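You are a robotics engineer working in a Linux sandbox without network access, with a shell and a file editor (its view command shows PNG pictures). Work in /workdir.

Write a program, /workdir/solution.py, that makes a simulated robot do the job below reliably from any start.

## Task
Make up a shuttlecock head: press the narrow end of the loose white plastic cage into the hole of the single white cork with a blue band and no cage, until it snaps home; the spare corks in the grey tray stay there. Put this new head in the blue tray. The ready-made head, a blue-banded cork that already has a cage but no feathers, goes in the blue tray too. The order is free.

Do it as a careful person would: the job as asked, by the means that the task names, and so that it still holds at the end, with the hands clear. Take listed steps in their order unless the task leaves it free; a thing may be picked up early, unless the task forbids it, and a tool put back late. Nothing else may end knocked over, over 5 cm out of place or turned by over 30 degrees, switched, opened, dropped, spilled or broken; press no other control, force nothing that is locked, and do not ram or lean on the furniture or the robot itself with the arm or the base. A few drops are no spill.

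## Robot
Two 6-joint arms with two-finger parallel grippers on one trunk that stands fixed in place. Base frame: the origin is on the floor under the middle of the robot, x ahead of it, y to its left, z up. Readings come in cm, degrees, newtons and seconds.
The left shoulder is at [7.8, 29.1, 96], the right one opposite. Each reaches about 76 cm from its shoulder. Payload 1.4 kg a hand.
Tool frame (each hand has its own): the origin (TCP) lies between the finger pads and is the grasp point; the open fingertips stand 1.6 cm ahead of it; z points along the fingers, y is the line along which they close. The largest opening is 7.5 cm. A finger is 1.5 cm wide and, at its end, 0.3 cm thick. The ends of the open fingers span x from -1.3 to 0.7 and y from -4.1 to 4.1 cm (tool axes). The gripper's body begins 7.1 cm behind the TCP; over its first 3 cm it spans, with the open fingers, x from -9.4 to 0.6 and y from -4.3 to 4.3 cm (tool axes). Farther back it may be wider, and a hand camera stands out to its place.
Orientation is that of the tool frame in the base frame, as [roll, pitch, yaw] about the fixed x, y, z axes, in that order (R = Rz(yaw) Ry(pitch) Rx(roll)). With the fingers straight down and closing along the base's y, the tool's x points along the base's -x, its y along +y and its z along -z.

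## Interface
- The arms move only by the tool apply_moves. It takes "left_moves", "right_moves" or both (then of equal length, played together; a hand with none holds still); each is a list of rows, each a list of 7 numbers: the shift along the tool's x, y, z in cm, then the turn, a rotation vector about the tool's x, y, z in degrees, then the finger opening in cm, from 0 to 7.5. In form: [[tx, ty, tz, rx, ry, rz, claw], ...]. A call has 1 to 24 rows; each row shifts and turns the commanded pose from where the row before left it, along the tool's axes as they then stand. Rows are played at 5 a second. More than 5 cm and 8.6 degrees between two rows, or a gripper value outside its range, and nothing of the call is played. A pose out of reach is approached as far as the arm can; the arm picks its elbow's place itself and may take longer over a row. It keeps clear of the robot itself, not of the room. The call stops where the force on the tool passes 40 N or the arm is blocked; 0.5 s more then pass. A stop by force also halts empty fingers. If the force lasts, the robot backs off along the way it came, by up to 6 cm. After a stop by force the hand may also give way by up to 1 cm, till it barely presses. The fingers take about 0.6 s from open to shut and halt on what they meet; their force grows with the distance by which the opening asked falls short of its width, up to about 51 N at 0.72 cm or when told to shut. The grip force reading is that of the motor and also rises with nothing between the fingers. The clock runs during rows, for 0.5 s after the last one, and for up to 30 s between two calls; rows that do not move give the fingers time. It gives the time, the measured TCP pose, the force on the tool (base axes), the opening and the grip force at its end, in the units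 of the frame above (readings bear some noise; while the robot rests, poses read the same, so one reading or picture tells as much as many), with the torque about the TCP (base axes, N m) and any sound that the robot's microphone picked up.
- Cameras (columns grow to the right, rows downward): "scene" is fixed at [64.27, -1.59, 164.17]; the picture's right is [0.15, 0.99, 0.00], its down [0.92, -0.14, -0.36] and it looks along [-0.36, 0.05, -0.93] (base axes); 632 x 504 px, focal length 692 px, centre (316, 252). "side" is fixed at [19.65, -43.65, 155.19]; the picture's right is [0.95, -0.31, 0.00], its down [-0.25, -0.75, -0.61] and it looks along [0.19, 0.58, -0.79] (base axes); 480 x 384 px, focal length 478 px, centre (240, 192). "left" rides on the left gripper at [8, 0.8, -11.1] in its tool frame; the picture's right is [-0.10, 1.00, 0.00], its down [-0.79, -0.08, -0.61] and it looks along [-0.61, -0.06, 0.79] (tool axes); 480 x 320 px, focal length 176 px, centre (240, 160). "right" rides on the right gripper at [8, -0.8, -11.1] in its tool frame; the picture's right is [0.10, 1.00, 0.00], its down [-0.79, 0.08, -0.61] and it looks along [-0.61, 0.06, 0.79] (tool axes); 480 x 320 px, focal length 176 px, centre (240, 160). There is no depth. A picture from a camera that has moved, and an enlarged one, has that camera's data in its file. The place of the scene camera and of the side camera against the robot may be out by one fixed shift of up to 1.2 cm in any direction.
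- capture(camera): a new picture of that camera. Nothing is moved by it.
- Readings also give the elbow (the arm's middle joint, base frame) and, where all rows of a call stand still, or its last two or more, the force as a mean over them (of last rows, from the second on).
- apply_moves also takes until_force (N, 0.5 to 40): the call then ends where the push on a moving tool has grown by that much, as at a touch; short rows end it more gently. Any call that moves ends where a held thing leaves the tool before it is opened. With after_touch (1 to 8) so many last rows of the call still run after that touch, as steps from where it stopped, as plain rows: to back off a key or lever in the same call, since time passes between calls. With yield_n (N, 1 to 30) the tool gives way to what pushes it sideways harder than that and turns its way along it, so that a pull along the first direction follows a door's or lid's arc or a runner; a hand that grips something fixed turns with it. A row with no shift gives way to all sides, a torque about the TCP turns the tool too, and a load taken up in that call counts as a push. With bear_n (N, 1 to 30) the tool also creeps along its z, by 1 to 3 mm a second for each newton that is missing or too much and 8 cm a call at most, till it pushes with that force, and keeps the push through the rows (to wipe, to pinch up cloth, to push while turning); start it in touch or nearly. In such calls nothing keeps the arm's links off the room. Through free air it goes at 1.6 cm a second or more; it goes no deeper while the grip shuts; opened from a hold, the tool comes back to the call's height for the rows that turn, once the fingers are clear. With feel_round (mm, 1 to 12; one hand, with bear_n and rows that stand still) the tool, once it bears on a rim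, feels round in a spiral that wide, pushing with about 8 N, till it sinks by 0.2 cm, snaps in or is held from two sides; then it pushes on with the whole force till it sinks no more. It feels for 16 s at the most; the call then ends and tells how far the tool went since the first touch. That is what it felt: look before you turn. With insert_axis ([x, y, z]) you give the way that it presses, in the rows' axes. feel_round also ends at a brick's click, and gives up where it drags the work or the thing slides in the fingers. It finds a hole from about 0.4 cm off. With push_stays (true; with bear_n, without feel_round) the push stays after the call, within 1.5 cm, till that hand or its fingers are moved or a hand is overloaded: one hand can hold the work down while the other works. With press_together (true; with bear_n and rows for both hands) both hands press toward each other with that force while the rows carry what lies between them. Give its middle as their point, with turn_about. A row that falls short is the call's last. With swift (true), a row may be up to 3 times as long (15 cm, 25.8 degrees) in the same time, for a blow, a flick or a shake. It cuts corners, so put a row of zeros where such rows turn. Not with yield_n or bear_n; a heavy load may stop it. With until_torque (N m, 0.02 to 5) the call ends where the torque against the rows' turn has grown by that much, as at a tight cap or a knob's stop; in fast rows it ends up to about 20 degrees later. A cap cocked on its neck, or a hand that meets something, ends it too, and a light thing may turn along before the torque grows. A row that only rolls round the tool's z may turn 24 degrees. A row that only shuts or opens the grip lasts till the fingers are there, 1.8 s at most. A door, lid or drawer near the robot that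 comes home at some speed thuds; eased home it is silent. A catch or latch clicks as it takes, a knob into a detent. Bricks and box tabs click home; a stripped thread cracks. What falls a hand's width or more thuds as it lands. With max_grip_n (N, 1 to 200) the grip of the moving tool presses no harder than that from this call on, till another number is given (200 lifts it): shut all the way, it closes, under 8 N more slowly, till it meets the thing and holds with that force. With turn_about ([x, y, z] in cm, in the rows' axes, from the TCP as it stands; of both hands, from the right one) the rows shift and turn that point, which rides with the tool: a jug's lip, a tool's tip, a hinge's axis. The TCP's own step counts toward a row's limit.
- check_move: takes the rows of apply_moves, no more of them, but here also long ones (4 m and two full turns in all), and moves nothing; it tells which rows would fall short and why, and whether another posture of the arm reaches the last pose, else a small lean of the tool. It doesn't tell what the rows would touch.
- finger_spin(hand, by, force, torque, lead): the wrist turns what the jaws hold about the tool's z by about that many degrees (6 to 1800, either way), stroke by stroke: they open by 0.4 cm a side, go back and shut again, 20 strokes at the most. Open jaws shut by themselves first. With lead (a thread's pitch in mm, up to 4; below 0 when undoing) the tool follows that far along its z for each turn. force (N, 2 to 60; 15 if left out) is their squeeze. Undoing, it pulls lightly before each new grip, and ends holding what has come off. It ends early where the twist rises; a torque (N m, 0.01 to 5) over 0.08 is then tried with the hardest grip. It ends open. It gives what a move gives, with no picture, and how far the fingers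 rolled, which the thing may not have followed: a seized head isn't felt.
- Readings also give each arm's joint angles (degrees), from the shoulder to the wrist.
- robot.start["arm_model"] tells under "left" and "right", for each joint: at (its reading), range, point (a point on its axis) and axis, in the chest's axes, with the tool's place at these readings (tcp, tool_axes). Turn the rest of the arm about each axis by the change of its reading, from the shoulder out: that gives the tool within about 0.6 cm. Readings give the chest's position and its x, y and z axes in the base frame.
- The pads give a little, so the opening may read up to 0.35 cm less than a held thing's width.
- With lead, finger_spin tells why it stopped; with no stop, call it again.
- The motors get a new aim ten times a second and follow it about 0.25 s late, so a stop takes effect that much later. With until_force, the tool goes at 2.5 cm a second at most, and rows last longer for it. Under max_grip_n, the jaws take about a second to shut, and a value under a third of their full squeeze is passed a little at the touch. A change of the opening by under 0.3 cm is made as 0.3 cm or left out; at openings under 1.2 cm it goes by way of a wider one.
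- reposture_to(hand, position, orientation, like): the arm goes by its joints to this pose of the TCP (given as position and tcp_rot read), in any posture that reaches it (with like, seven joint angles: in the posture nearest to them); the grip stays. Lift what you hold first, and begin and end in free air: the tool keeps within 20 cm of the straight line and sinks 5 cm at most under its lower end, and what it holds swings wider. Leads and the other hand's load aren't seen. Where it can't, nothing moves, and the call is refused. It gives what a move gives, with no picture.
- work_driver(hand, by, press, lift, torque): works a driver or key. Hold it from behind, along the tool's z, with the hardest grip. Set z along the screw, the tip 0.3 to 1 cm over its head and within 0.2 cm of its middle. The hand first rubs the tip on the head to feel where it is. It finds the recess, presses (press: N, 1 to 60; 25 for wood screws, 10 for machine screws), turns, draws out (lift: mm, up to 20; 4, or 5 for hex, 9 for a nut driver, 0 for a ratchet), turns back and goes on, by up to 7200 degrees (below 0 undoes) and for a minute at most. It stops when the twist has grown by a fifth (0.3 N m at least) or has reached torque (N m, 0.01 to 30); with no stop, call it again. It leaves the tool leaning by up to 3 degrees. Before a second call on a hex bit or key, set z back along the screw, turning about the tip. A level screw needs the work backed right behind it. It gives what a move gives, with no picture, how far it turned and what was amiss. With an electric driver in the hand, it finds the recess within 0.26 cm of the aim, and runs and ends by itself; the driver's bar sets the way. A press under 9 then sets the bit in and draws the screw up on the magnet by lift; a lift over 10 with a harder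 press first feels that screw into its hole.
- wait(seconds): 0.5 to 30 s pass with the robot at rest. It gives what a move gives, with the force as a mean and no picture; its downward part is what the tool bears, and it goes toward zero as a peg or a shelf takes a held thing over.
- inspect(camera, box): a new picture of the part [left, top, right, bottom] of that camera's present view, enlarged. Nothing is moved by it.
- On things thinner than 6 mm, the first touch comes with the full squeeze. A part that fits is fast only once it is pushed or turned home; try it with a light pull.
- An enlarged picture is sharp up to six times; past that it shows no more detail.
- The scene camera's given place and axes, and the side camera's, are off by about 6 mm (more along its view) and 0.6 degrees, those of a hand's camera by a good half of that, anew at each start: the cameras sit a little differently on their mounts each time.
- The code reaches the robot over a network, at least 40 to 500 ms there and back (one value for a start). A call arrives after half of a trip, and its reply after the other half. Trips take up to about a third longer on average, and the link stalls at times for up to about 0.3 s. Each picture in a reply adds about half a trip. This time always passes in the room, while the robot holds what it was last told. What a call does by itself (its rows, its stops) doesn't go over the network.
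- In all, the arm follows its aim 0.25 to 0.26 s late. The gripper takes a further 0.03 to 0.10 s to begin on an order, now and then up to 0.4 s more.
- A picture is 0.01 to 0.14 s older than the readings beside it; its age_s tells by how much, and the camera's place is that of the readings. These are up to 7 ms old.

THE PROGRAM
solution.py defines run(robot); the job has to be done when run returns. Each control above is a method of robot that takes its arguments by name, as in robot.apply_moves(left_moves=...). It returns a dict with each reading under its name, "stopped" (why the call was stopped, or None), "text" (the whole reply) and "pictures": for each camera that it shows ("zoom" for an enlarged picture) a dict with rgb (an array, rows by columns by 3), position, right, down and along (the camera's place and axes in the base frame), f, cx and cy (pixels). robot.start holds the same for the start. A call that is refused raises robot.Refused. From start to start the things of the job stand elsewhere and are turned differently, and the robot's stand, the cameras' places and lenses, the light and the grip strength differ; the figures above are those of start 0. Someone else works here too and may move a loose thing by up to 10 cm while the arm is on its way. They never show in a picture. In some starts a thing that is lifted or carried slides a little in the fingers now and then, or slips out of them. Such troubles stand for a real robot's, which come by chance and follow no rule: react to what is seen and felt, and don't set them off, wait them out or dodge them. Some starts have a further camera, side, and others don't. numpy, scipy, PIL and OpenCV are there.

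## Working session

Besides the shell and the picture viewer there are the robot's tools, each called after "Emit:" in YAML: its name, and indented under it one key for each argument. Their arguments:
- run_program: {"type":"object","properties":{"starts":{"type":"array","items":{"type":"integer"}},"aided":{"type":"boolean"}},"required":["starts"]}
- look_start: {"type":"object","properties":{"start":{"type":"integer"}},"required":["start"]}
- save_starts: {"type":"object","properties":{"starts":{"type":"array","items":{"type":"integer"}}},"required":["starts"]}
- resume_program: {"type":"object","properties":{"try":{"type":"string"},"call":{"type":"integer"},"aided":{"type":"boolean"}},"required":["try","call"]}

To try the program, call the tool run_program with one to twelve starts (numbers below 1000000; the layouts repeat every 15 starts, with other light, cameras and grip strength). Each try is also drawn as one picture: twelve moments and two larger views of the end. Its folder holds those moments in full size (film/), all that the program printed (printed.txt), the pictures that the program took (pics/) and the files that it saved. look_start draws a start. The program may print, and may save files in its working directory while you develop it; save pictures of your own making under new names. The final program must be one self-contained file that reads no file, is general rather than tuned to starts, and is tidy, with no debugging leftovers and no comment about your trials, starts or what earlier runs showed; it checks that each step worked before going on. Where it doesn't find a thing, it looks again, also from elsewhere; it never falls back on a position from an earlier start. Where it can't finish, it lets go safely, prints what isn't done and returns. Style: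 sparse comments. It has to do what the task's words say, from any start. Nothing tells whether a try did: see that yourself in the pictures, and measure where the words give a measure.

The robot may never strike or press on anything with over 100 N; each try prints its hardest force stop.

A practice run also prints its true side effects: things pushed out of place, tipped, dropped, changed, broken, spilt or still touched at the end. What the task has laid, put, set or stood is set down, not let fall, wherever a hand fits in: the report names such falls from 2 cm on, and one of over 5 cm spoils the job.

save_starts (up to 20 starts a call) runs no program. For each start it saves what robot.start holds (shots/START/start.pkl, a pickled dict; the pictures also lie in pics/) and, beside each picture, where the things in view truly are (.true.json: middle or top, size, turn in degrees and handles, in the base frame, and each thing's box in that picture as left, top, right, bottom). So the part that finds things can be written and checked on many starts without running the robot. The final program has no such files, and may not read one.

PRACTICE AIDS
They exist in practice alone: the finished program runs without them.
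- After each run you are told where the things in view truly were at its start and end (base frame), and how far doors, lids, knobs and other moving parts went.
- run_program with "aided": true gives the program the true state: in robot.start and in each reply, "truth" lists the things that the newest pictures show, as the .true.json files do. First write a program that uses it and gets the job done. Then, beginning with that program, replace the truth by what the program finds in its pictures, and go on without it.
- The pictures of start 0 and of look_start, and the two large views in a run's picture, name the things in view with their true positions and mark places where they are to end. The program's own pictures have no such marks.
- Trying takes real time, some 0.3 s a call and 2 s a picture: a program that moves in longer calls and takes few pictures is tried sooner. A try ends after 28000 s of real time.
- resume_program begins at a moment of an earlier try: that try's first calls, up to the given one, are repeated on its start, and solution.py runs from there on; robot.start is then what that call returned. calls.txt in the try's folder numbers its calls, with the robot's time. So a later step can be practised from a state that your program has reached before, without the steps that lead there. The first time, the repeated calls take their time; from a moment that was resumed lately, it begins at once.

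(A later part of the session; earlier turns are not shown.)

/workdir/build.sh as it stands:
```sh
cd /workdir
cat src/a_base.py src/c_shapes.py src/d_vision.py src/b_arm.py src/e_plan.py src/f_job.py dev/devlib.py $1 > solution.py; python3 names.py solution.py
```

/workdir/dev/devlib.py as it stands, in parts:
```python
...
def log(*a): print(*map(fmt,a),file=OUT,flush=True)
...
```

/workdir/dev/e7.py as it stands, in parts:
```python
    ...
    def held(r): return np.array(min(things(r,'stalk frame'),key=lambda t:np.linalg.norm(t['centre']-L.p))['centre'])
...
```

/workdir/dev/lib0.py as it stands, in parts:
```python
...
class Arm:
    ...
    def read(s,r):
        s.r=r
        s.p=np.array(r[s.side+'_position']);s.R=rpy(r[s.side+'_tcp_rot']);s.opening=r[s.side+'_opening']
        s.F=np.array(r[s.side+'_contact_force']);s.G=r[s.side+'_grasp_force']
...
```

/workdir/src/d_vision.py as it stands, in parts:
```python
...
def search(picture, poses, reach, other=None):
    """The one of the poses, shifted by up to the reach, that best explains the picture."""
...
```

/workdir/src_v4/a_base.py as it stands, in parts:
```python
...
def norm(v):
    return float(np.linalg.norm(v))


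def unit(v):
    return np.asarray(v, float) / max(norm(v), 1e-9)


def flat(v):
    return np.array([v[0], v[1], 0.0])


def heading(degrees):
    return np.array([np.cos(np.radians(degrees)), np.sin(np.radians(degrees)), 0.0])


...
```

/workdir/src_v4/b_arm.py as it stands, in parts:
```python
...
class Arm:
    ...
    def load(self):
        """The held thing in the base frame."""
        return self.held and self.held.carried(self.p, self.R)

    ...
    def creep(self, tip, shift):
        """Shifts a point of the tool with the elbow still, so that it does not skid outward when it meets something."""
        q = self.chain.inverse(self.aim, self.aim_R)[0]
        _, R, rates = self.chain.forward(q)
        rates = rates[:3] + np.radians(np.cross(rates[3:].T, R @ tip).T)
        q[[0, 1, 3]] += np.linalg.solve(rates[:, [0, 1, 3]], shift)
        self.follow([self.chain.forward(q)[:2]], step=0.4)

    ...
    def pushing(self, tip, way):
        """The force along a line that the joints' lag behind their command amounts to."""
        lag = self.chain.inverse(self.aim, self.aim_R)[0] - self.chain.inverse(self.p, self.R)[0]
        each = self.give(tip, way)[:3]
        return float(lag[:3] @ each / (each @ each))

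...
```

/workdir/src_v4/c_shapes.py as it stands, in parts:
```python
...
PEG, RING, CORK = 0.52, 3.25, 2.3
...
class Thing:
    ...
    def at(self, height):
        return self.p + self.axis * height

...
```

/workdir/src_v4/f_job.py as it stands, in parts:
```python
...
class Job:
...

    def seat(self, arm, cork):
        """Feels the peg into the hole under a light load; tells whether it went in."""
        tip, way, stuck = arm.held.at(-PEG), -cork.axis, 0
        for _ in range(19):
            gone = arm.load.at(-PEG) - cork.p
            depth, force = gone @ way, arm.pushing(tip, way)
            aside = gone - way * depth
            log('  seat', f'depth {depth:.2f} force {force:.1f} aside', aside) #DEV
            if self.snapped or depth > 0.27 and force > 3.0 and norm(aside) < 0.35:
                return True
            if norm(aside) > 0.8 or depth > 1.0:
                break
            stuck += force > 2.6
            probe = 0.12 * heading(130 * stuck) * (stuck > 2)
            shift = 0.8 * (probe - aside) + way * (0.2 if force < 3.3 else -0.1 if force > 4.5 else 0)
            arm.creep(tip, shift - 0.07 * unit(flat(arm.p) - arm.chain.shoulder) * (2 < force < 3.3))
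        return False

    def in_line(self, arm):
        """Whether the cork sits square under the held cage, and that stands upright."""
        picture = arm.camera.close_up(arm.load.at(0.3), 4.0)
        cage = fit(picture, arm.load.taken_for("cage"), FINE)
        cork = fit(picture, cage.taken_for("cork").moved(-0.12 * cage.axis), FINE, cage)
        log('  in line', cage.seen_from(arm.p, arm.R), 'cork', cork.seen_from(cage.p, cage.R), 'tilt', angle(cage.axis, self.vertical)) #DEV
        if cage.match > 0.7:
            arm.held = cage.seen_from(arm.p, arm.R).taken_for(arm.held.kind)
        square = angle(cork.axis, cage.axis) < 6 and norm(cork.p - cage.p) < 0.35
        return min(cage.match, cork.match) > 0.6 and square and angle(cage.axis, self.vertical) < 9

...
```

```bash
cd /workdir && grep -E '^  (line|seat|lift off|in line|pushed|closer|held)' runs/028_start74567/log.txt | head -190
```

```text
  closer <head [57.76 18.03 76.81] t82 y84 m0.91>
  held <head [-2.55  0.11  0.28] t98 y-3 m0.86> grip at [-0.13 -0.02 -0.05] 1 spin 17.67 o 3.78
  held <head [-0.76  0.2  -2.47] t37 y41 m0.68> grip at [ 0.35  1.16 -0.51] 13 spin 0.39 o 3.78
  closer <head [ 38.38 -27.75  76.88] t84 y154 m0.91>
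  held <head [-2.75 -0.04  0.24] t96 y1 m0.87> grip at [-0.31  0.02 -0.03] 1 spin 8.25 o 3.78
  closer <cage [44.99 19.83 77.26] t1 y-175 m0.99>
  held <cage [ 0.22 -0.06  1.72] t167 y173 m0.99> grip at [-0.15 -0.01  0.12] 1 spin 7.75 o 3.82
  held <cage [ 0.23 -0.05  1.72] t167 y173 m0.91> grip at [-0.15 -0.01  0.12] 1 spin 8.12 o 3.82
  closer <cork [34.92  0.03 76.8 ] t1 y-142 m0.99>
  line gap 1.55 aside [ 0.06 -0.08 -0.  ] twist [-0.42 -0.97 -0.01] m 0.91 0.96
  line gap 1.05 aside [ 0.03 -0.08  0.  ] twist [-0.13  0.09 -0.  ] m 0.88 0.95
  line gap 1.02 aside [-0.01  0.1   0.  ] twist [ 0.13 -0.03  0.  ] m 0.89 0.95
  line gap 1.03 aside [-0.04  0.07 -0.  ] twist [0.07 0.21 0.  ] m 0.89 0.95
  line gap 0.99 aside [-0.2   0.22 -0.  ] twist [0.32 0.43 0.01] m 0.91 0.96
  line gap 1.01 aside [-0.1   0.13 -0.  ] twist [0.12 0.2  0.  ] m 0.90 0.96
  line gap 0.89 aside [-0.08  0.1  -0.  ] twist [0.01 0.19 0.  ] m 0.89 0.95
  line gap 0.47 aside [ 0.05 -0.11  0.  ] twist [-0.28  0.01 -0.  ] m 0.87 0.91
  line gap 0.49 aside [ 0.05 -0.12  0.  ] twist [-0.38  0.03 -0.01] m 0.86 0.91
  line gap 0.40 aside [ 0.09 -0.16  0.  ] twist [-0.52  0.02 -0.01] m 0.86 0.90
  line gap 0.48 aside [ 0.07 -0.12  0.  ] twist [-0.13  0.11 -0.  ] m 0.87 0.91
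  line gap 0.38 aside [-0.02 -0.03 -0.  ] twist [-0.22  0.2  -0.  ] m 0.86 0.92
  seat depth -0.38 force 0.9 aside [0.02 0.03 0.  ]
  seat depth -0.35 force 1.6 aside [ 0.03 -0.05  0.  ]
  seat depth -0.31 force 2.2 aside [ 0.13 -0.13  0.  ]
  seat depth -0.29 force 2.8 aside [ 0.11 -0.17  0.  ]
  seat depth -0.28 force 3.5 aside [ 0.12 -0.17  0.  ]
  seat depth -0.27 force 3.5 aside [ 0.13 -0.18  0.  ]
  seat depth -0.28 force 3.6 aside [ 0.15 -0.16  0.  ]
  seat depth -0.32 force 3.8 aside [ 0.04 -0.04  0.  ]
  seat depth -0.32 force 3.8 aside [ 0.03 -0.03  0.  ]
  seat depth -0.32 force 3.8 aside [ 0.03 -0.03  0.  ]
  seat depth -0.27 force 3.6 aside [-0.02 -0.02 -0.  ]
  seat depth -0.29 force 3.6 aside [ 0.04 -0.    0.  ]
  seat depth -0.30 force 3.7 aside [-0.04  0.07 -0.  ]
  seat depth -0.29 force 3.7 aside [-0.12  0.03 -0.  ]
  seat depth -0.25 force 3.5 aside [-0.07  0.1  -0.  ]
  seat depth -0.28 force 3.7 aside [-0.15  0.14 -0.  ]
  seat depth 0.09 force 2.2 aside [-0.23  0.26 -0.  ]
  seat depth 0.12 force 2.9 aside [-0.27  0.21 -0.  ]
  seat depth 0.11 force 3.6 aside [ 0.05 -0.03  0.  ]
  lift off <head [ 0.48 -0.1   2.3 ] t169 y169 m-0.16> False
  closer <cork [34.97  0.12 76.89] t0 y174 m0.95>
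  line gap 2.33 aside [0.11 0.14 0.  ] twist [-0.55  0.2  -0.  ] m 0.92 0.99
  line gap 2.26 aside [-0.16  0.2  -0.  ] twist [0.5  0.43 0.  ] m 0.92 0.99
  line gap 2.06 aside [-0.1   0.02 -0.  ] twist [0.51 0.16 0.  ] m 0.92 0.99
  line gap 2.03 aside [-0.24  0.14 -0.  ] twist [0.58 0.43 0.  ] m 0.93 0.99
  line gap 1.70 aside [-0.13  0.02 -0.  ] twist [0.45 0.17 0.  ] m 0.92 0.98
  line gap 1.12 aside [-0.05 -0.16 -0.  ] twist [-0.07  0.11 -0.  ] m 0.89 0.95
  line gap 0.94 aside [-0.07 -0.09 -0.  ] twist [0.14 0.   0.  ] m 0.88 0.95
  line gap 0.46 aside [ 0.12 -0.14  0.  ] twist [ 0.09 -0.26  0.  ] m 0.85 0.90
  line gap 0.45 aside [ 0.1  -0.11  0.  ] twist [ 0.07 -0.27  0.  ] m 0.86 0.90
  line gap 0.48 aside [ 0.12 -0.12  0.  ] twist [ 0.12 -0.41  0.  ] m 0.86 0.90
  line gap 0.45 aside [-0.02  0.03 -0.  ] twist [ 0.15 -0.18  0.  ] m 0.86 0.93
  seat depth -0.45 force 0.9 aside [ 0.02 -0.03  0.  ]
  seat depth -0.42 force 1.6 aside [ 0.02 -0.11  0.  ]
  seat depth -0.28 force 1.8 aside [ 0.05 -0.14  0.  ]
  seat depth -0.26 force 2.5 aside [ 0.12 -0.15  0.  ]
  seat depth -0.23 force 3.1 aside [ 0.12 -0.22  0.  ]
  seat depth -0.21 force 3.8 aside [ 0.28 -0.2   0.  ]
  seat depth -0.23 force 3.9 aside [ 0.15 -0.19  0.  ]
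  seat depth -0.24 force 4.0 aside [ 0.11 -0.02  0.  ]
  seat depth -0.23 force 4.0 aside [ 0.02 -0.03  0.  ]
  seat depth -0.23 force 4.0 aside [ 0.01 -0.02  0.  ]
  seat depth -0.23 force 4.0 aside [ 0.01 -0.01  0.  ]
  seat depth -0.23 force 4.0 aside [0.01 0.02 0.  ]
  seat depth -0.24 force 4.0 aside [-0.06 -0.04 -0.  ]
  seat depth -0.24 force 4.0 aside [0.05 0.09 0.  ]
  seat depth -0.22 force 4.0 aside [-0.07 -0.   -0.  ]
  seat depth -0.22 force 4.0 aside [-0.07  0.01 -0.  ]
  seat depth -0.24 force 4.0 aside [-0.03  0.08 -0.  ]
  seat depth -0.25 force 4.1 aside [-0.07  0.04 -0.  ]
  seat depth -0.21 force 3.8 aside [ 0.19 -0.04  0.  ]
  lift off <head [ 0.73 -0.14  1.92] t166 y163 m-0.14> False
  closer <cork [34.86  0.23 76.9 ] t0 y177 m0.97>
  line gap 2.47 aside [-0.4  0.2 -0. ] twist [-0.03  0.69  0.  ] m 0.94 0.99
  line gap 1.97 aside [-0.01 -0.05 -0.  ] twist [0.13 0.06 0.  ] m 0.91 0.98
  line gap 1.84 aside [-0.16  0.11 -0.  ] twist [0.17 0.36 0.  ] m 0.92 0.98
  line gap 1.76 aside [-0.14  0.12 -0.  ] twist [0.48 0.56 0.  ] m 0.92 0.98
  line gap 1.31 aside [ 0.01 -0.04  0.  ] twist [0.07 0.09 0.  ] m 0.90 0.95
  line gap 0.88 aside [-0.07  0.06 -0.  ] twist [ 0.09 -0.11  0.  ] m 0.89 0.94
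  line gap 0.76 aside [-0.02  0.01 -0.  ] twist [-0.02 -0.18  0.  ] m 0.87 0.94
  line gap 0.60 aside [-0.12  0.11 -0.  ] twist [ 0.12 -0.02  0.  ] m 0.87 0.94
  line gap 0.40 aside [-0.04  0.04 -0.  ] twist [ 0.07 -0.23  0.  ] m 0.86 0.92
  seat depth -0.40 force 2.3 aside [ 0.04 -0.04  0.  ]
  seat depth -0.22 force 2.4 aside [-0.07 -0.01 -0.  ]
  seat depth -0.20 force 3.1 aside [-0.05 -0.05 -0.  ]
  seat depth -0.18 force 3.8 aside [ 0.1  -0.14  0.  ]
  seat depth -0.00 force 3.1 aside [-0.03  0.06 -0.  ]
  seat depth 0.20 force 3.2 aside [-0.08  0.15 -0.  ]
  seat depth 0.21 force 3.9 aside [-0.12  0.11 -0.  ]
  seat depth 0.21 force 3.9 aside [-0.11  0.1  -0.  ]
  seat depth 0.22 force 3.8 aside [ 0.    0.14 -0.  ]
  seat depth 0.24 force 3.8 aside [-0.06  0.06 -0.  ]
  seat depth 0.25 force 3.7 aside [-0.09  0.02 -0.  ]
  seat depth 0.24 force 3.7 aside [-0.01  0.08 -0.  ]
  seat depth 0.24 force 3.7 aside [-0.06  0.01 -0.  ]
  seat depth 0.22 force 3.8 aside [-0.02  0.01 -0.  ]
  seat depth 0.22 force 3.8 aside [0.01 0.01 0.  ]
  seat depth 0.22 force 3.8 aside [-0.01 -0.03 -0.  ]
  seat depth 0.25 force 3.7 aside [ 0.05 -0.04  0.  ]
  seat depth 0.27 force 3.6 aside [ 0.01 -0.08  0.  ]
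  seat depth 0.25 force 3.7 aside [ 0.06 -0.05  0.  ]
  lift off <head [ 0.46 -0.1   2.36] t169 y168 m-0.17> False
  closer <cork [34.7   0.34 76.88] t0 y-178 m0.95>
  line gap 2.39 aside [-0.19  0.16 -0.  ] twist [0.04 0.07 0.  ] m 0.93 0.99
  line gap 2.12 aside [-0.04 -0.   -0.  ] twist [0.41 0.49 0.  ] m 0.92 0.98
  line gap 2.11 aside [ 0.01 -0.06  0.  ] twist [0.42 0.35 0.  ] m 0.92 0.98
  line gap 1.84 aside [-0.13  0.1  -0.  ] twist [0.29 0.15 0.  ] m 0.91 0.98
  line gap 1.60 aside [-0.23  0.2  -0.  ] twist [0.39 0.32 0.  ] m 0.91 0.98
  line gap 1.18 aside [-0.13  0.13 -0.  ] twist [0.37 0.15 0.  ] m 0.90 0.96
  line gap 0.78 aside [-0.06 -0.03 -0.  ] twist [-0.25 -0.16 -0.  ] m 0.88 0.94
  line gap 0.64 aside [-0.05 -0.02 -0.  ] twist [-0.33 -0.09 -0.  ] m 0.88 0.93
  line gap 0.55 aside [0.04 0.06 0.  ] twist [-0.29  0.07 -0.  ] m 0.86 0.92
  seat depth -0.55 force 2.8 aside [-0.04 -0.06 -0.  ]
  seat depth -0.26 force 2.5 aside [-0.09  0.07 -0.  ]
  seat depth 0.00 force 2.2 aside [-0.15  0.09 -0.  ]
  seat depth 0.23 force 2.1 aside [-0.1   0.05 -0.  ]
  seat depth 0.23 force 2.9 aside [-0.07  0.07 -0.  ]
  seat depth 0.24 force 3.6 aside [-0.09  0.03 -0.  ]
  seat depth 0.22 force 3.7 aside [-0.01  0.05 -0.  ]
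  seat depth 0.21 force 3.7 aside [-0.01  0.04 -0.  ]
  seat depth 0.23 force 3.7 aside [-0.05  0.   -0.  ]
  seat depth 0.24 force 3.6 aside [0.   0.04 0.  ]
  seat depth 0.24 force 3.6 aside [-0.07 -0.04 -0.  ]
  seat depth 0.25 force 3.6 aside [0.03 0.02 0.  ]
  seat depth 0.25 force 3.6 aside [0.03 0.01 0.  ]
  seat depth 0.25 force 3.6 aside [ 0.02 -0.01  0.  ]
  seat depth 0.25 force 3.6 aside [0.05 0.01 0.  ]
  seat depth 0.23 force 3.7 aside [-0.03 -0.04 -0.  ]
  seat depth 0.25 force 3.6 aside [-0.04 -0.05 -0.  ]
  seat depth 0.22 force 3.7 aside [0.07 0.02 0.  ]
  seat depth 0.21 force 3.7 aside [ 0.06 -0.    0.  ]
  lift off <head [ 0.46 -0.1   2.37] t169 y168 m-0.16> False
  held <cage [ 0.2  -0.06  1.69] t168 y171 m0.87> grip at [-0.13 -0.01  0.07] 1 spin 8.11 o 3.82
  held <cage [ 0.14 -0.03  1.8 ] t173 y179 m0.92> grip at [-0.08 -0.03  0.17] 1 spin 10.35 o 3.82
  closer <cork [34.35  0.36 76.86] t1 y-144 m0.99>
  line gap 2.27 aside [-0.08  0.09 -0.  ] twist [0.84 1.   0.01] m 0.91 0.97
  line gap 2.46 aside [ 0.01 -0.    0.  ] twist [0.44 0.79 0.01] m 0.90 0.97
  line gap 2.24 aside [-0.01  0.18  0.  ] twist [0.3  0.26 0.  ] m 0.91 0.97
  line gap 1.89 aside [-0.07  0.26  0.  ] twist [ 0.27 -0.44 -0.  ] m 0.90 0.96
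  line gap 1.35 aside [0.   0.16 0.  ] twist [-0.1  -0.27 -0.  ] m 0.89 0.95
  line gap 0.89 aside [0.07 0.09 0.  ] twist [ 0.18 -0.38 -0.  ] m 0.86 0.93
  line gap 0.70 aside [0.11 0.05 0.  ] twist [ 0.28 -0.25 -0.  ] m 0.86 0.91
  line gap 0.54 aside [0.12 0.06 0.  ] twist [ 0.32 -0.42 -0.  ] m 0.86 0.90
  line gap 0.47 aside [0.13 0.07 0.  ] twist [ 0.59 -0.34  0.  ] m 0.87 0.90
  line gap 0.43 aside [-0.01 -0.05 -0.  ] twist [ 0.41 -0.18  0.  ] m 0.85 0.89
  seat depth -0.43 force 2.7 aside [0.01 0.05 0.  ]
  seat depth -0.22 force 2.7 aside [ 0.01 -0.03 -0.  ]
  seat depth -0.18 force 3.4 aside [ 0.05 -0.06 -0.  ]
  seat depth -0.16 force 3.3 aside [ 0.12 -0.    0.  ]
  seat depth -0.15 force 4.1 aside [ 0.13 -0.05  0.  ]
  seat depth -0.16 force 4.1 aside [ 0.09 -0.05  0.  ]
  seat depth -0.15 force 4.1 aside [ 0.09 -0.01  0.  ]
  seat depth -0.15 force 4.2 aside [ 0.02 -0.1  -0.  ]
  seat depth -0.17 force 4.2 aside [ 0.1  -0.01  0.  ]
  seat depth -0.11 force 4.0 aside [-0.05  0.06  0.  ]
  seat depth 0.18 force 2.8 aside [-0.23  0.22  0.  ]
  seat depth 0.25 force 3.2 aside [-0.2   0.25  0.  ]
  seat depth 0.25 force 4.0 aside [-0.19  0.22  0.  ]
  seat depth 0.25 force 3.9 aside [-0.19  0.15  0.  ]
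  seat depth 0.26 force 3.8 aside [-0.15  0.16  0.  ]
  seat depth 0.24 force 3.9 aside [-0.13  0.08  0.  ]
  seat depth 0.26 force 3.7 aside [-0.14  0.04 -0.  ]
  seat depth 0.27 force 3.7 aside [-0.    0.09  0.  ]
  in line <cage [ 0.2  -0.01  1.73] t172 y178 m0.91> cork <cork [ 0.06  0.01 -0.86] t1 y-129 m0.75> tilt 1.89
  pushed 10 snap False
  in line <cage [ 0.23 -0.01  1.69] t172 y178 m0.90> cork <cork [ 0.14 -0.01 -0.95] t1 y-141 m0.76> tilt 2.13
  pushed 14 snap False
  in line <cage [ 0.22 -0.01  1.71] t172 y178 m0.91> cork <cork [ 0.12 -0.   -0.91] t1 y-151 m0.76> tilt 2.15
  pushed 17 snap False
  in line <cage [ 0.2  -0.01  1.73] t172 y178 m0.91> cork <cork [ 0.1  -0.01 -0.86] t1 y-158 m0.76> tilt 2.14
  pushed 20 snap True
  lift off <head [ 0.23 -0.02  2.68] t173 y-178 m0.76> True
```

```bash
cd /workdir && for r in 027_start2027 028_start30017; do echo == $r; grep -E '^  (seat|lift off|in line|pushed)' runs/$r/log.txt | grep -B6 -A3 -E 'in line|pushed' | cut -c1-150 | head -60; done; echo; grep -h 'in line' runs/02[3-8]_*/log.txt | python3 -c "
import sys,re
import numpy as np
rows=[]
for l in sys.stdin:
    m=re.search(r'cage \[(.*?)\] t(\d+) y\S+ m(\S+)> cork <cork \[(.*?)\] t(\d+) y\S+ m(\S+)> tilt (\S+)',l)
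    c=list(map(float,m[4].split()));rows.append([float(m[3]),*c,float(m[5]),float(m[6]),float(m[7])])
r=np.array(rows);np.set_printoptions(precision=2,suppress=True)
print(len(r));print(np.percentile(r,[0,2,10,50,90,98,100],axis=0))"
```

```text
== 027_start2027
  seat depth -0.07 force 1.6 aside [ 0.02 -0.08  0.  ]
  seat depth -0.06 force 2.3 aside [ 0.13 -0.15  0.  ]
  seat depth 0.00 force 2.8 aside [ 0.22 -0.21  0.  ]
  seat depth 0.04 force 3.4 aside [ 0.28 -0.25  0.  ]
  seat depth 0.07 force 3.2 aside [ 0.25 -0.29  0.  ]
  seat depth 0.37 force 3.0 aside [-0.18  0.21 -0.  ]
  in line <cage [ 0.23 -0.01  1.49] t167 y177 m0.90> cork <cork [ 0.21  0.02 -0.95] t1 y-160 m0.81> tilt 1.51
  pushed 10 snap False
  in line <cage [ 0.23 -0.01  1.47] t167 y177 m0.90> cork <cork [ 0.21  0.02 -0.95] t1 y-162 m0.81> tilt 1.46
  pushed 14 snap False
  in line <cage [ 0.24 -0.01  1.46] t166 y176 m0.90> cork <cork [ 0.25  0.03 -0.99] t1 y-157 m0.81> tilt 1.60
  lift off <head [ 0.33 -0.02  2.37] t168 y174 m-0.17> False
  seat depth -0.44 force 0.4 aside [ 0.03  0.02 -0.  ]
  seat depth -0.41 force 1.1 aside [ 0.01 -0.02  0.  ]
--
  seat depth -0.02 force 1.2 aside [-0.06  0.08  0.  ]
  seat depth 0.22 force 1.0 aside [ 0.11 -0.19 -0.  ]
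  seat depth 0.37 force 1.2 aside [ 0.12 -0.11 -0.  ]
  seat depth 0.37 force 2.0 aside [ 0.12 -0.11 -0.  ]
  seat depth 0.40 force 2.6 aside [ 0.11 -0.1  -0.  ]
  seat depth 0.41 force 3.4 aside [ 0.09 -0.11 -0.  ]
  in line <cage [ 0.22 -0.02  1.48] t167 y175 m0.91> cork <cork [ 0.14 -0.   -0.94] t1 y-150 m0.80> tilt 1.47
  pushed 10 snap False
  in line <cage [ 0.23 -0.02  1.47] t166 y175 m0.91> cork <cork [ 0.16  0.   -0.98] t1 y-136 m0.80> tilt 1.53
  pushed 14 snap False
  in line <cage [ 0.21 -0.02  1.47] t167 y175 m0.91> cork <cork [ 0.12  0.   -0.93] t1 y-149 m0.80> tilt 1.46
  pushed 17 snap False
  in line <cage [ 0.17 -0.02  1.31] t168 y175 m0.90> cork <cork [ 0.18 -0.   -0.97] t1 y-158 m0.80> tilt 0.32
  pushed 20 snap True
  lift off <head [ 0.23 -0.01  2.06] t170 y178 m0.65> True
== 028_start30017
  seat depth -0.04 force 4.0 aside [ 0.05 -0.01  0.  ]
  seat depth 0.21 force 3.1 aside [-0.38  0.44 -0.  ]
  seat depth 0.37 force 3.3 aside [-0.43  0.41 -0.  ]
  seat depth 0.37 force 4.1 aside [-0.36  0.37 -0.  ]
  seat depth 0.38 force 4.1 aside [-0.26  0.29 -0.  ]
  seat depth 0.36 force 4.2 aside [-0.16  0.1  -0.  ]
  in line <cage [ 0.39 -0.03  1.65] t163 y179 m0.90> cork <cork [ 0.07  0.02 -0.9 ] t1 y-137 m0.82> tilt 2.76
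  pushed 10 snap False
  in line <cage [ 0.46 -0.04  1.56] t163 y178 m0.90> cork <cork [ 0.22 -0.01 -0.98] t2 y-159 m0.83> tilt 2.26
  pushed 14 snap False
  in line <cage [ 0.46 -0.04  1.56] t163 y178 m0.90> cork <cork [ 0.22 -0.01 -0.99] t2 y-153 m0.82> tilt 2.16
  lift off <head [0.53 0.   2.74] t162 y177 m-0.19> False
  seat depth -0.56 force 1.4 aside [ 0.02 -0.1  -0.  ]
  seat depth -0.21 force 0.9 aside [-0.1   0.03 -0.  ]
--
  seat depth 0.09 force 3.3 aside [ 0.39 -0.42  0.  ]
  seat depth 0.08 force 3.4 aside [ 0.28 -0.26  0.  ]
  seat depth 0.31 force 2.6 aside [-0.14  0.11 -0.  ]
  seat depth 0.40 force 3.2 aside [-0.31  0.25 -0.  ]
  seat depth 0.41 force 4.0 aside [-0.26  0.24 -0.  ]
  seat depth 0.40 force 4.0 aside [-0.24  0.18 -0.  ]
  in line <cage [ 0.42 -0.03  1.62] t163 y179 m0.91> cork <cork [ 0.17 -0.   -0.89] t2 y-158 m0.81> tilt 2.27
  pushed 10 snap False
  in line <cage [ 0.42 -0.03  1.61] t164 y179 m0.91> cork <cork [ 0.15  0.   -0.91] t2 y-155 m0.81> tilt 2.12
  pushed 14 snap False
  in line <cage [ 0.4  -0.03  1.62] t164 y178 m0.90> cork <cork [ 0.12  0.02 -0.9 ] t2 y-150 m0.82> tilt 2.04
  pushed 17 snap False
  in line <cage [ 0.4  -0.03  1.62] t164 y179 m0.90> cork <cork [ 0.11  0.02 -0.9 ] t2 y-146 m0.81> tilt 1.81
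  pushed 20 snap False
  in line <cage [ 0.39 -0.03  1.65] t164 y178 m0.91> cork <cork [ 0.09  0.02 -0.88] t2 y-150 m0.82> tilt 1.89
  pushed 23 snap True
  lift off <head [ 0.6  -0.01  2.46] t165 y180 m0.63> True

150
[[ 0.85 -0.05 -0.18 -0.99  0.    0.75  0.12]
 [ 0.86 -0.04 -0.16 -0.98  0.    0.76  0.26]
 [ 0.88  0.   -0.1  -0.95  0.    0.78  0.51]
 [ 0.93  0.06 -0.02 -0.86  1.    0.8   1.21]
 [ 0.94  0.17  0.04 -0.8   2.    0.82  2.36]
 [ 0.95  0.22  0.07 -0.78  2.    0.83  4.31]
 [ 0.95  0.25  0.09 -0.74  4.    0.83  4.49]]
```

```bash
cd /workdir && cat > t25.py <<'E'
import re,sys,glob,numpy as np
np.set_printoptions(precision=2,suppress=True,linewidth=200)
for f in sorted(sum((glob.glob(f'runs/{g}/log.txt') for g in sys.argv[1:]),[])):
    p=None;rows=[];last=None
    for l in open(f):
        m=re.match(r'    \[.*?\] . p\[(.*?)\]',l)
        if m:p=np.array(m[1].split(),float)
        if l.startswith('  line'):
            g=float(l.split()[2]);rows.append((g,p[2]-g))
        if l.startswith('  seat'): last=(float(l.split()[2]),p[2])
        if l.startswith('  lift off') and rows:
            z=rows[-1][1]
            print(f[5:-8],int(f.split('start')[1].split('/')[0])%15,'end',last[0],' '.join(f'{g:.1f}:{a-z:+.2f}' for g,a in rows));rows=[]
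E
python3 t25.py '024_*' '02[678]_*'
```

```text
024_start1005 0 end 0.34 1.5:+0.11 1.1:+0.10 1.0:+0.07 0.9:+0.04 0.8:+0.00 0.3:-0.02 0.3:-0.05 0.3:-0.07 0.3:-0.04 0.2:+0.00
024_start1006 1 end 0.37 2.1:+0.07 1.8:+0.04 1.7:-0.02 1.3:-0.02 0.8:-0.02 0.6:-0.04 0.4:-0.01 0.2:-0.03 0.2:-0.02 0.3:-0.05 0.3:-0.07 0.3:+0.00
024_start1007 2 end 0.34 1.6:+0.10 1.0:+0.11 1.0:+0.02 0.9:-0.01 0.7:-0.05 0.5:-0.10 0.5:-0.19 0.2:-0.11 0.2:-0.08 0.1:+0.03 0.1:+0.00
024_start1008 3 end 0.42 1.6:+0.17 1.0:+0.12 0.8:+0.15 0.7:+0.14 0.7:+0.11 0.7:+0.11 0.5:+0.00
024_start1009 4 end 0.46 2.3:+0.17 1.8:+0.15 1.6:+0.11 1.6:+0.03 1.0:+0.02 0.8:+0.02 0.5:+0.03 0.3:+0.00 0.1:+0.09 0.2:+0.00
024_start1010 5 end 0.4 2.8:+0.06 2.6:+0.00 2.4:-0.01 1.8:+0.01 1.4:-0.04 0.8:-0.03 0.5:-0.04 0.4:-0.11 0.3:+0.01 0.3:-0.01 0.1:+0.00
024_start1011 6 end 0.31 2.1:+0.15 1.9:+0.07 1.9:+0.04 1.4:+0.00 1.1:+0.02 0.6:-0.06 0.3:+0.00
024_start1012 7 end 0.44 2.4:+0.15 2.1:+0.14 1.6:+0.07 1.0:+0.02 0.7:-0.11 0.4:-0.02 0.4:+0.01 0.3:+0.03 0.2:+0.08 0.2:+0.00
024_start1013 8 end 0.27 1.5:+0.24 1.1:+0.25 0.9:+0.17 0.8:+0.21 0.8:+0.19 0.6:+0.17 0.4:+0.09 0.3:+0.01 0.3:+0.07 0.3:+0.06 0.4:+0.00 0.4:-0.06 0.2:+0.14 0.3:+0.00
024_start1013 8 end 0.31 2.6:+0.24 2.1:+0.22 1.9:+0.20 1.8:+0.14 1.4:+0.13 0.9:+0.12 0.7:+0.08 0.3:-0.01 0.3:-0.01 0.2:+0.02 0.2:+0.09 0.3:+0.00
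024_start1014 9 end 0.35 1.3:+0.12 0.9:+0.09 0.8:+0.08 0.8:+0.05 0.8:+0.06 0.8:-0.01 0.5:+0.00
024_start1017 12 end -0.1 2.3:+0.12 1.9:+0.08 1.8:+0.07 1.6:+0.01 1.3:-0.01 0.9:+0.01 0.5:+0.13 0.3:-0.06 0.1:-0.07 0.1:-0.02 0.1:+0.00
024_start1017 12 end 0.36 2.3:+0.11 2.1:+0.03 1.9:+0.06 1.5:+0.04 1.0:+0.06 0.5:+0.05 0.2:-0.03 0.2:+0.01 0.2:+0.00
024_start1019 14 end 0.31 2.2:+0.10 2.0:+0.08 1.8:+0.06 1.3:+0.10 0.9:+0.05 0.7:+0.05 0.4:+0.00
026_start2007 12 end 0.27 1.7:+0.16 1.3:+0.18 1.1:+0.13 1.1:+0.15 1.0:+0.05 1.0:+0.08 0.7:+0.04 0.5:-0.07 0.4:+0.00
026_start2013 3 end -0.13 1.5:+0.09 0.8:+0.18 0.9:+0.12 0.9:+0.11 0.9:+0.10 0.9:+0.09 0.7:+0.07 0.5:+0.07 0.3:+0.00
026_start2013 3 end 0.29 2.3:+0.13 2.3:+0.11 1.8:+0.12 1.5:+0.09 1.4:+0.11 1.0:+0.11 0.7:+0.15 0.6:+0.12 0.4:+0.01 0.3:+0.03 0.4:+0.00
026_start2021 11 end 0.42 2.3:+0.02 1.9:+0.01 1.8:-0.05 1.4:+0.00 0.9:+0.01 0.7:+0.00 0.5:+0.00
027_start2023 13 end -0.07 1.6:+0.20 1.1:+0.23 1.0:+0.13 0.9:+0.16 0.9:+0.13 0.9:+0.10 0.5:+0.06 0.5:+0.05 0.4:-0.04 0.4:+0.00
027_start2023 13 end 0.45 2.5:+0.11 2.2:+0.12 1.8:+0.12 1.6:+0.04 1.2:+0.04 0.9:-0.01 0.7:-0.03 0.5:+0.00
027_start2027 2 end 0.37 2.6:+0.07 1.8:+0.05 1.3:+0.07 0.9:+0.02 0.8:+0.04 0.6:+0.06 0.6:+0.03 0.5:-0.16 0.3:+0.00
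027_start2027 2 end 0.41 2.5:+0.10 2.2:+0.06 2.2:+0.02 1.9:+0.00 1.4:-0.01 0.8:+0.02 0.6:+0.00 0.5:-0.03 0.5:-0.03 0.4:+0.00
027_start2033 8 end 0.29 1.6:+0.06 1.1:+0.11 1.0:+0.09 1.0:+0.06 1.1:-0.01 0.8:+0.09 0.6:+0.08 0.6:+0.02 0.5:-0.05 0.6:-0.15 0.4:+0.00 0.3:+0.03 0.3:+0.00
027_start2044 4 end 0.4 1.6:+0.13 1.0:+0.10 0.9:+0.14 0.9:+0.11 0.9:+0.11 0.8:+0.09 0.6:+0.02 0.6:+0.00
027_start2054 14 end 0.27 1.6:+0.18 1.4:+0.12 1.0:+0.20 1.0:+0.04 0.9:+0.06 0.7:+0.01 0.7:+0.05 0.6:+0.01 0.2:-0.06 0.2:-0.06 0.2:+0.00 0.2:-0.02 0.2:+0.00
027_start2054 14 end 0.29 2.7:+0.09 2.4:+0.06 2.3:+0.04 1.9:+0.04 1.3:+0.05 1.2:+0.04 0.9:+0.05 0.8:+0.00 0.5:+0.00
028_start13 13 end 0.53 2.3:-0.01 1.8:+0.12 1.2:+0.07 0.9:+0.14 0.8:+0.06 0.7:+0.02 0.3:-0.04 0.4:-0.12 0.2:+0.00
028_start30017 2 end -0.15 1.5:+0.07 1.2:+0.15 1.1:+0.14 1.1:+0.09 1.1:+0.11 1.1:+0.06 0.8:+0.08 0.3:-0.01 0.3:+0.01 0.3:+0.00
028_start30017 2 end 0.23 2.6:+0.16 2.3:+0.20 1.9:+0.12 1.7:+0.09 1.4:+0.10 1.0:+0.09 0.9:+0.09 0.6:+0.08 0.3:+0.02 0.5:-0.15 0.3:+0.12 0.4:+0.00
028_start30017 2 end 0.36 2.7:-0.10 2.0:+0.13 1.6:+0.04 1.4:+0.08 1.4:+0.02 1.1:-0.01 0.8:-0.04 0.5:-0.12 0.4:-0.14 0.3:+0.00
028_start30017 2 end 0.4 2.6:+0.06 2.4:+0.01 2.4:-0.02 2.0:-0.02 1.3:+0.05 1.0:+0.01 0.9:-0.02 0.6:+0.00
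028_start41234 14 end 0.21 2.5:+0.11 2.2:+0.08 2.1:+0.09 1.8:+0.02 1.3:+0.03 0.9:+0.02 0.6:-0.01 0.6:+0.00
028_start41234 14 end 0.42 2.7:+0.07 2.1:+0.02 2.1:-0.03 1.9:-0.09 1.1:-0.03 0.9:-0.06 0.6:-0.03 0.6:-0.06 0.5:-0.06 0.4:+0.00
028_start52345 10 end 0.33 1.3:+0.05 0.8:+0.01 0.6:+0.00 0.6:-0.01 0.6:-0.07 0.6:+0.00
028_start63456 6 end 0.43 2.3:+0.16 2.2:+0.09 1.9:+0.05 1.5:+0.08 1.3:+0.06 0.8:+0.08 0.5:-0.00 0.3:+0.03 0.3:+0.01 0.3:+0.00
028_start74567 2 end 0.11 1.6:+0.17 1.1:+0.13 1.0:+0.12 1.0:+0.08 1.0:+0.09 1.0:+0.07 0.9:+0.05 0.5:+0.09 0.5:+0.04 0.4:+0.03 0.5:-0.10 0.4:+0.00
028_start74567 2 end -0.21 2.3:+0.16 2.3:+0.11 2.1:+0.07 2.0:+0.04 1.7:+0.05 1.1:+0.09 0.9:+0.06 0.5:-0.04 0.5:-0.02 0.5:-0.05 0.5:+0.00
028_start74567 2 end 0.25 2.5:+0.10 2.0:+0.11 1.8:+0.04 1.8:+0.00 1.3:+0.05 0.9:+0.08 0.8:-0.02 0.6:+0.01 0.4:+0.00
028_start74567 2 end 0.21 2.4:+0.11 2.1:+0.02 2.1:-0.06 1.8:-0.02 1.6:-0.01 1.2:-0.04 0.8:+0.01 0.6:+0.02 0.6:+0.00
028_start74567 2 end 0.27 2.3:+0.06 2.5:+0.05 2.2:-0.03 1.9:+0.05 1.4:+0.11 0.9:+0.10 0.7:+0.07 0.5:+0.02 0.5:-0.02 0.4:+0.00
```

```bash
cd /workdir && python3 - <<'E'
s=open('src/f_job.py').read()
a=s.index('    def seat(self, arm, cork):');b=s.index('    def in_line(self, arm):')
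s=s[:a]+'''    def seat(self, arm, cork):
        """Feels the peg into the hole under a light load; tells whether it went in."""
        tip, way, sight = arm.held.at(-PEG), -cork.axis, cork.p - arm.p - arm.R @ arm.camera.mount
        depth, rests = -1.0, []
        for _ in range(22):
            gone, before = arm.load.at(-PEG) - cork.p, depth
            depth, force = gone @ way, arm.pushing(tip, way)
            if force > 3.0 and abs(depth - before) < 0.07:
                rests.append(depth)
            top = np.clip(rests[0] if rests else -0.07, -0.35, 0.15)  # a touch tells the cork's distance better than a picture
            aside = gone - way * (depth - top) - sight * top / (sight @ way)
            log('  seat', f'depth {depth:.2f} force {force:.1f} aside', aside, 'top', top) #DEV
            sunk = depth > min(0.27, top + 0.32) or depth > 0.15 and len(rests) > 5
            if self.snapped or sunk and force > 3.0 and norm(aside) < 0.35:
                return True
            if norm(aside) > 0.9 or depth > 1.0:
                break
            probe = 0.15 * heading(130 * len(rests)) * (len(rests) > 3)
            shift = 0.8 * (probe - aside) + way * (0.2 if force < 3.3 else -0.1 if force > 4.5 else 0)
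            arm.creep(tip, shift - 0.07 * unit(flat(arm.p) - arm.chain.shoulder) * (2 < force < 3.3))
        return False

'''+s[b:]
s=s.replace("norm(cork.p - cage.p) < 0.35","norm(cork.p - cage.p) < 0.45")
open('src/f_job.py','w').write(s)
E
bash build.sh
```

```text
undefined: []
```

Emit:
run_program:
  starts: [74567,30017,41234,3002,3013,3008]

```text
start 74567: the program ran to its end; ended at 134 s after 119 calls; force stops 0; side effects: none; picture: runs/029_start74567/film.png
truly, at the start (base frame, cm): blue-banded cork middle [35.1, 0.4, 76.1], turned 152.0 degrees; heads tray middle [39.4, -13.0, 76.7], turned -31.0 degrees; head cork middle [57.3, 16.1, 76.3], turned 84.0 degrees; stalk frame middle [45.0, 20.0, 77.0], turned -90.0 degrees; clear tape roll middle [57.7, -0.2, 75.7], turned -90.0 degrees; stalk frame middle [57.6, 18.7, 76.6], turned 84.0 degrees; feather middle [46.7, 48.0, 76.1], turned -140.0 degrees; feather middle [61.9, -17.0, 75.2], turned -98.0 degrees; feather middle [47.7, 48.1, 76.2], turned -145.0 degrees; feather middle [46.0, 48.3, 75.2], turned -170.0 degrees; feather middle [63.5, -16.7, 75.3], turned -85.0 degrees; feather middle [46.2, 50.0, 75.2], turned -172.0 degrees; feather middle [44.1, 52.5, 76.1], turned -122.0 degrees; feather middle [50.0, 48.8, 75.9], turned 173.0 degrees; feather middle [47.7, 49.9, 76.0], turned 165.0 degrees; feather middle [46.9, 51.4, 76.8], turned 175.0 degrees
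truly, at the end (base frame, cm): blue-banded cork middle [35.5, -10.7, 76.7], turned 141.0 degrees; heads tray middle [39.4, -13.0, 76.7], turned -31.0 degrees; head cork middle [40.1, -16.0, 76.7], turned -12.0 degrees; feather middle [46.7, 48.0, 76.1], turned -140.0 degrees; feather middle [44.1, 52.5, 76.1], turned -122.0 degrees; feather middle [46.0, 48.3, 75.2], turned -170.0 degrees; feather middle [47.7, 48.1, 76.2], turned -145.0 degrees; feather middle [46.2, 50.0, 75.2], turned -172.0 degrees; feather middle [45.3, 51.6, 75.3], turned -170.0 degrees; feather middle [46.9, 51.4, 76.8], turned 175.0 degrees; feather middle [44.7, 52.7, 75.3], turned -168.0 degrees; feather middle [47.7, 49.9, 76.0], turned 165.0 degrees; feather middle [47.3, 50.5, 76.2], turned 126.0 degrees; feather middle [46.9, 53.2, 76.7], turned 157.0 degrees; feather middle [44.4, 54.6, 75.2], turned -174.0 degrees; feather middle [49.3, 51.5, 76.9], turned -175.0 degrees
Both heads lie in the blue tray.
END in tray 2 area 25.3125 snapped True t 132.1 cpu 25

start 30017: the program ran to its end; ended at 198 s after 149 calls; force stops 0; side effects: none; picture: runs/029_start30017/film.png
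truly, at the start (base frame, cm): blue-banded cork middle [35.1, 0.4, 76.1], turned 153.0 degrees; heads tray middle [39.4, -13.0, 76.7], turned -31.0 degrees; head cork middle [57.3, 16.1, 76.3], turned 84.0 degrees; stalk frame middle [45.0, 20.0, 77.0], turned -90.0 degrees; stalk frame middle [57.6, 18.7, 76.6], turned 84.0 degrees; feather middle [46.6, 48.0, 76.1], turned -140.0 degrees; feather middle [47.6, 48.1, 76.2], turned -145.0 degrees; feather middle [45.9, 48.3, 75.2], turned -170.0 degrees; feather middle [46.2, 50.0, 75.2], turned -172.0 degrees; feather middle [50.0, 48.8, 75.9], turned 173.0 degrees; feather middle [44.0, 52.5, 76.1], turned -122.0 degrees; feather middle [47.7, 49.9, 76.0], turned 165.0 degrees; clear tape roll middle [57.7, -0.1, 75.7], turned -90.0 degrees; feather middle [45.3, 51.6, 75.3], turned -170.0 degrees; feather middle [46.9, 51.4, 76.8], turned 175.0 degrees; feather middle [47.3, 50.5, 76.2], turned 126.0 degrees
truly, at the end (base frame, cm): blue-banded cork middle [41.7, -15.3, 76.7], turned 178.0 degrees; heads tray middle [39.4, -13.0, 76.7], turned -31.0 degrees; head cork middle [35.4, -10.5, 76.7], turned -95.0 degrees; feather middle [46.6, 48.0, 76.1], turned -140.0 degrees; feather middle [44.0, 52.5, 76.1], turned -122.0 degrees; feather middle [45.9, 48.3, 75.2], turned -170.0 degrees; feather middle [47.6, 48.1, 76.2], turned -145.0 degrees; feather middle [46.2, 50.0, 75.2], turned -172.0 degrees; feather middle [46.9, 51.4, 76.8], turned 175.0 degrees; feather middle [44.7, 52.7, 75.3], turned -168.0 degrees; feather middle [44.4, 54.6, 75.2], turned -174.0 degrees; feather middle [49.3, 51.5, 76.9], turned -175.0 degrees; feather middle [50.0, 48.8, 75.9], turned 173.0 degrees; feather middle [45.6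, 55.0, 76.2], turned 153.0 degrees; feather middle [49.8, 51.2, 76.0], turned -170.0 degrees; feather middle [50.6, 52.4, 76.6], turned 172.0 degrees
Both heads lie in the blue tray.
END in tray 2 area 30.5 snapped True t 192.7 cpu 31

start 41234: the program ran to its end; ended at 337 s after 277 calls; force stops 0; side effects: none; picture: runs/029_start41234/film.png
truly, at the start (base frame, cm): blue-banded cork middle [46.5, 2.0, 76.1], turned 6.0 degrees; heads tray middle [46.6, -26.1, 76.7], turned -49.0 degrees; head cork middle [57.3, 6.1, 76.3], turned 84.0 degrees; stalk frame middle [45.0, 10.0, 77.0], turned -90.0 degrees; stalk frame middle [57.6, 8.7, 76.6], turned 84.0 degrees; feather middle [46.7, 38.0, 76.1], turned -140.0 degrees; feather middle [47.7, 38.1, 76.2], turned -145.0 degrees; feather middle [46.0, 38.3, 75.2], turned -170.0 degrees; feather middle [46.2, 40.0, 75.2], turned -172.0 degrees; feather middle [44.1, 42.5, 76.1], turned -122.0 degrees; feather middle [50.0, 38.8, 75.9], turned 173.0 degrees; feather middle [47.7, 39.9, 76.0], turned 165.0 degrees; feather middle [46.9, 41.4, 76.8], turned 175.0 degrees; feather middle [47.3, 40.5, 76.2], turned 126.0 degrees; feather middle [44.7, 42.7, 75.3], turned -168.0 degrees; feather middle [49.3, 41.5, 76.9], turned -175.0 degrees
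truly, at the end (base frame, cm): blue-banded cork middle [42.8, -23.5, 76.7], turned 85.0 degrees; heads tray middle [45.7, -25.7, 76.7], turned -52.0 degrees; head cork middle [45.7, -29.0, 76.7], turned 47.0 degrees; feather middle [44.1, 42.5, 76.1], turned -122.0 degrees; feather middle [44.7, 42.7, 75.3], turned -168.0 degrees; feather middle [44.4, 44.6, 75.2], turned -174.0 degrees; feather middle [46.9, 41.4, 76.8], turned 175.0 degrees; feather middle [45.3, 41.6, 75.3], turned -170.0 degrees; feather middle [45.7, 45.0, 76.2], turned 153.0 degrees; feather middle [46.9, 43.2, 76.7], turned 157.0 degrees; feather middle [46.2, 40.0, 75.2], turned -172.0 degrees; feather middle [46.0, 38.3, 75.2], turned -170.0 degrees; feather middle [47.3, 40.5, 76.2], turned 126.0 degrees; feather middle [45.0, 47.5, 75.2], turned 167.0 degrees; feather middle [46.7, 38.0, 76.1], turned -140.0 degrees; feather middle [48.4, 44.3, 76.4], turned -154.0 degrees
Both heads lie in the blue tray.
END in tray 2 area 29.625 snapped True t 332.0 cpu 66

start 3002: the program ran to its end; ended at 164 s after 139 calls; force stops 0; side effects: none; picture: runs/029_start3002/film.png
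truly, at the start (base frame, cm): blue-banded cork middle [35.1, 0.4, 76.1], turned 153.0 degrees; heads tray middle [39.4, -13.0, 76.7], turned -31.0 degrees; head cork middle [57.3, 16.1, 76.3], turned 84.0 degrees; stalk frame middle [45.0, 20.0, 77.0], turned -90.0 degrees; stalk frame middle [57.6, 18.7, 76.6], turned 84.0 degrees; feather middle [46.6, 48.0, 76.1], turned -140.0 degrees; feather middle [47.6, 48.1, 76.2], turned -145.0 degrees; feather middle [45.9, 48.3, 75.2], turned -170.0 degrees; feather middle [46.2, 50.0, 75.2], turned -172.0 degrees; feather middle [44.0, 52.5, 76.1], turned -122.0 degrees; feather middle [50.0, 48.8, 75.9], turned 173.0 degrees; feather middle [47.7, 49.9, 76.0], turned 165.0 degrees; feather middle [45.3, 51.6, 75.3], turned -170.0 degrees; feather middle [46.9, 51.4, 76.8], turned 175.0 degrees; feather middle [47.3, 50.5, 76.2], turned 126.0 degrees; clear tape roll middle [57.7, -0.1, 75.7], turned -90.0 degrees
truly, at the end (base frame, cm): blue-banded cork middle [37.6, -11.9, 76.7], turned 120.0 degrees; heads tray middle [39.4, -13.0, 76.7], turned -31.0 degrees; head cork middle [43.0, -14.4, 76.7], turned -149.0 degrees; feather middle [46.6, 48.0, 76.1], turned -140.0 degrees; feather middle [44.0, 52.5, 76.1], turned -122.0 degrees; feather middle [45.9, 48.3, 75.2], turned -170.0 degrees; feather middle [47.6, 48.1, 76.2], turned -145.0 degrees; feather middle [46.2, 50.0, 75.2], turned -172.0 degrees; feather middle [46.9, 51.4, 76.8], turned 175.0 degrees; feather middle [44.7, 52.7, 75.3], turned -168.0 degrees; feather middle [47.7, 49.9, 76.0], turned 165.0 degrees; feather middle [47.3, 50.5, 76.2], turned 126.0 degrees; feather middle [46.9, 53.2, 76.7], turned 157.0 degrees; feather middle [44.4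, 54.6, 75.2], turned -174.0 degrees; feather middle [49.3, 51.5, 76.9], turned -175.0 degrees; feather middle [50.0, 48.8, 75.9], turned 173.0 degrees
Both heads lie in the blue tray.
END in tray 2 area 28.1875 snapped True t 161.4 cpu 31

start 3013: the program ran to its end; ended at 182 s after 173 calls; force stops 0; side effects: none; picture: runs/029_start3013/film.png
truly, at the start (base frame, cm): blue-banded cork middle [33.8, 1.3, 76.1], turned 96.0 degrees; heads tray middle [37.2, -11.3, 76.7], turned 9.0 degrees; head cork middle [57.3, 16.1, 76.3], turned 84.0 degrees; stalk frame middle [45.0, 20.0, 77.0], turned -90.0 degrees; stalk frame middle [57.6, 18.7, 76.6], turned 84.0 degrees; feather middle [46.7, 48.0, 76.1], turned -140.0 degrees; feather middle [47.7, 48.1, 76.2], turned -145.0 degrees; feather middle [46.0, 48.3, 75.2], turned -170.0 degrees; feather middle [46.2, 50.0, 75.2], turned -172.0 degrees; feather middle [44.1, 52.5, 76.1], turned -122.0 degrees; feather middle [50.0, 48.8, 75.9], turned 173.0 degrees; feather middle [47.7, 49.9, 76.0], turned 165.0 degrees; feather middle [45.3, 51.6, 75.3], turned -170.0 degrees; feather middle [46.9, 51.4, 76.8], turned 175.0 degrees; feather middle [47.3, 50.5, 76.2], turned 126.0 degrees; feather middle [49.3, 51.5, 76.9], turned -175.0 degrees
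truly, at the end (base frame, cm): blue-banded cork middle [33.5, -12.5, 76.7], turned 89.0 degrees; heads tray middle [37.4, -11.2, 76.7], turned 9.0 degrees; head cork middle [40.6, -14.1, 76.7], turned 104.0 degrees; feather middle [46.7, 48.0, 76.1], turned -140.0 degrees; feather middle [44.1, 52.5, 76.1], turned -122.0 degrees; feather middle [46.0, 48.3, 75.2], turned -170.0 degrees; feather middle [47.7, 48.1, 76.2], turned -145.0 degrees; feather middle [46.2, 50.0, 75.2], turned -172.0 degrees; feather middle [45.3, 51.6, 75.3], turned -170.0 degrees; feather middle [46.9, 51.4, 76.8], turned 175.0 degrees; feather middle [47.7, 49.9, 76.0], turned 165.0 degrees; feather middle [44.4, 54.6, 75.2], turned -174.0 degrees; feather middle [49.3, 51.5, 76.9], turned -175.0 degrees; feather middle [50.0, 48.8, 75.9], turned 173.0 degrees; feather middle [45.7, 55.0, 76.2], turned 153.0 degrees; feather middle [49.8, 51.2, 76.0], turned -170.0 degrees
Both heads lie in the blue tray.
END in tray 2 area 28.625 snapped True t 180.6 cpu 37

start 3008: the program ran to its end; ended at 263 s after 196 calls; force stops 0; side effects: none; picture: runs/029_start3008/film.png
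truly, at the start (base frame, cm): blue-banded cork middle [30.8, 3.1, 76.1], turned 76.0 degrees; heads tray middle [45.2, -22.9, 76.7], turned 175.0 degrees; head cork middle [52.3, 16.1, 76.3], turned 84.0 degrees; stalk frame middle [40.0, 20.0, 77.0], turned -90.0 degrees; stalk frame middle [52.6, 18.7, 76.6], turned 84.0 degrees; clear tape roll middle [52.7, -0.1, 75.7], turned -90.0 degrees; black-banded cork middle [60.4, 10.1, 76.2], turned -31.0 degrees; cork band middle [61.1, 9.6, 76.4], turned -31.0 degrees; bare cork middle [59.4, 4.6, 76.3], turned -90.0 degrees; feather middle [56.9, -17.0, 75.2], turned -98.0 degrees; feather middle [41.6, 48.0, 76.1], turned -140.0 degrees; feather middle [42.6, 48.1, 76.2], turned -145.0 degrees; feather middle [58.5, -16.7, 75.3], turned -85.0 degrees; feather middle [40.9, 48.3, 75.2], turned -170.0 degrees; feather middle [41.2, 50.0, 75.2], turned -172.0 degrees; feather middle [45.0, 48.8, 75.9], turned 173.0 degrees
truly, at the end (base frame, cm): blue-banded cork middle [50.0, -21.7, 76.5], turned 46.0 degrees; heads tray middle [45.2, -22.9, 76.7], turned 175.0 degrees; head cork middle [41.7, -23.0, 76.7], turned 1.0 degrees; feather middle [44.5, 48.5, 75.4], turned 108.0 degrees; stalk frame middle [44.3, -22.9, 77.1], turned 1.0 degrees; stalk frame middle [50.0, -21.7, 79.2], turned -153.0 degrees; feather middle [56.9, -17.0, 75.2], turned -98.0 degrees; feather middle [58.5, -16.7, 75.3], turned -85.0 degrees; cork band middle [69.7, 45.2, 76.8], turned -90.0 degrees; black-banded cork middle [69.7, 45.2, 76.0], turned -90.0 degrees
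Both heads lie in the blue tray.
END in tray 2 area 27.3125 snapped True t 261.0 cpu 44
```

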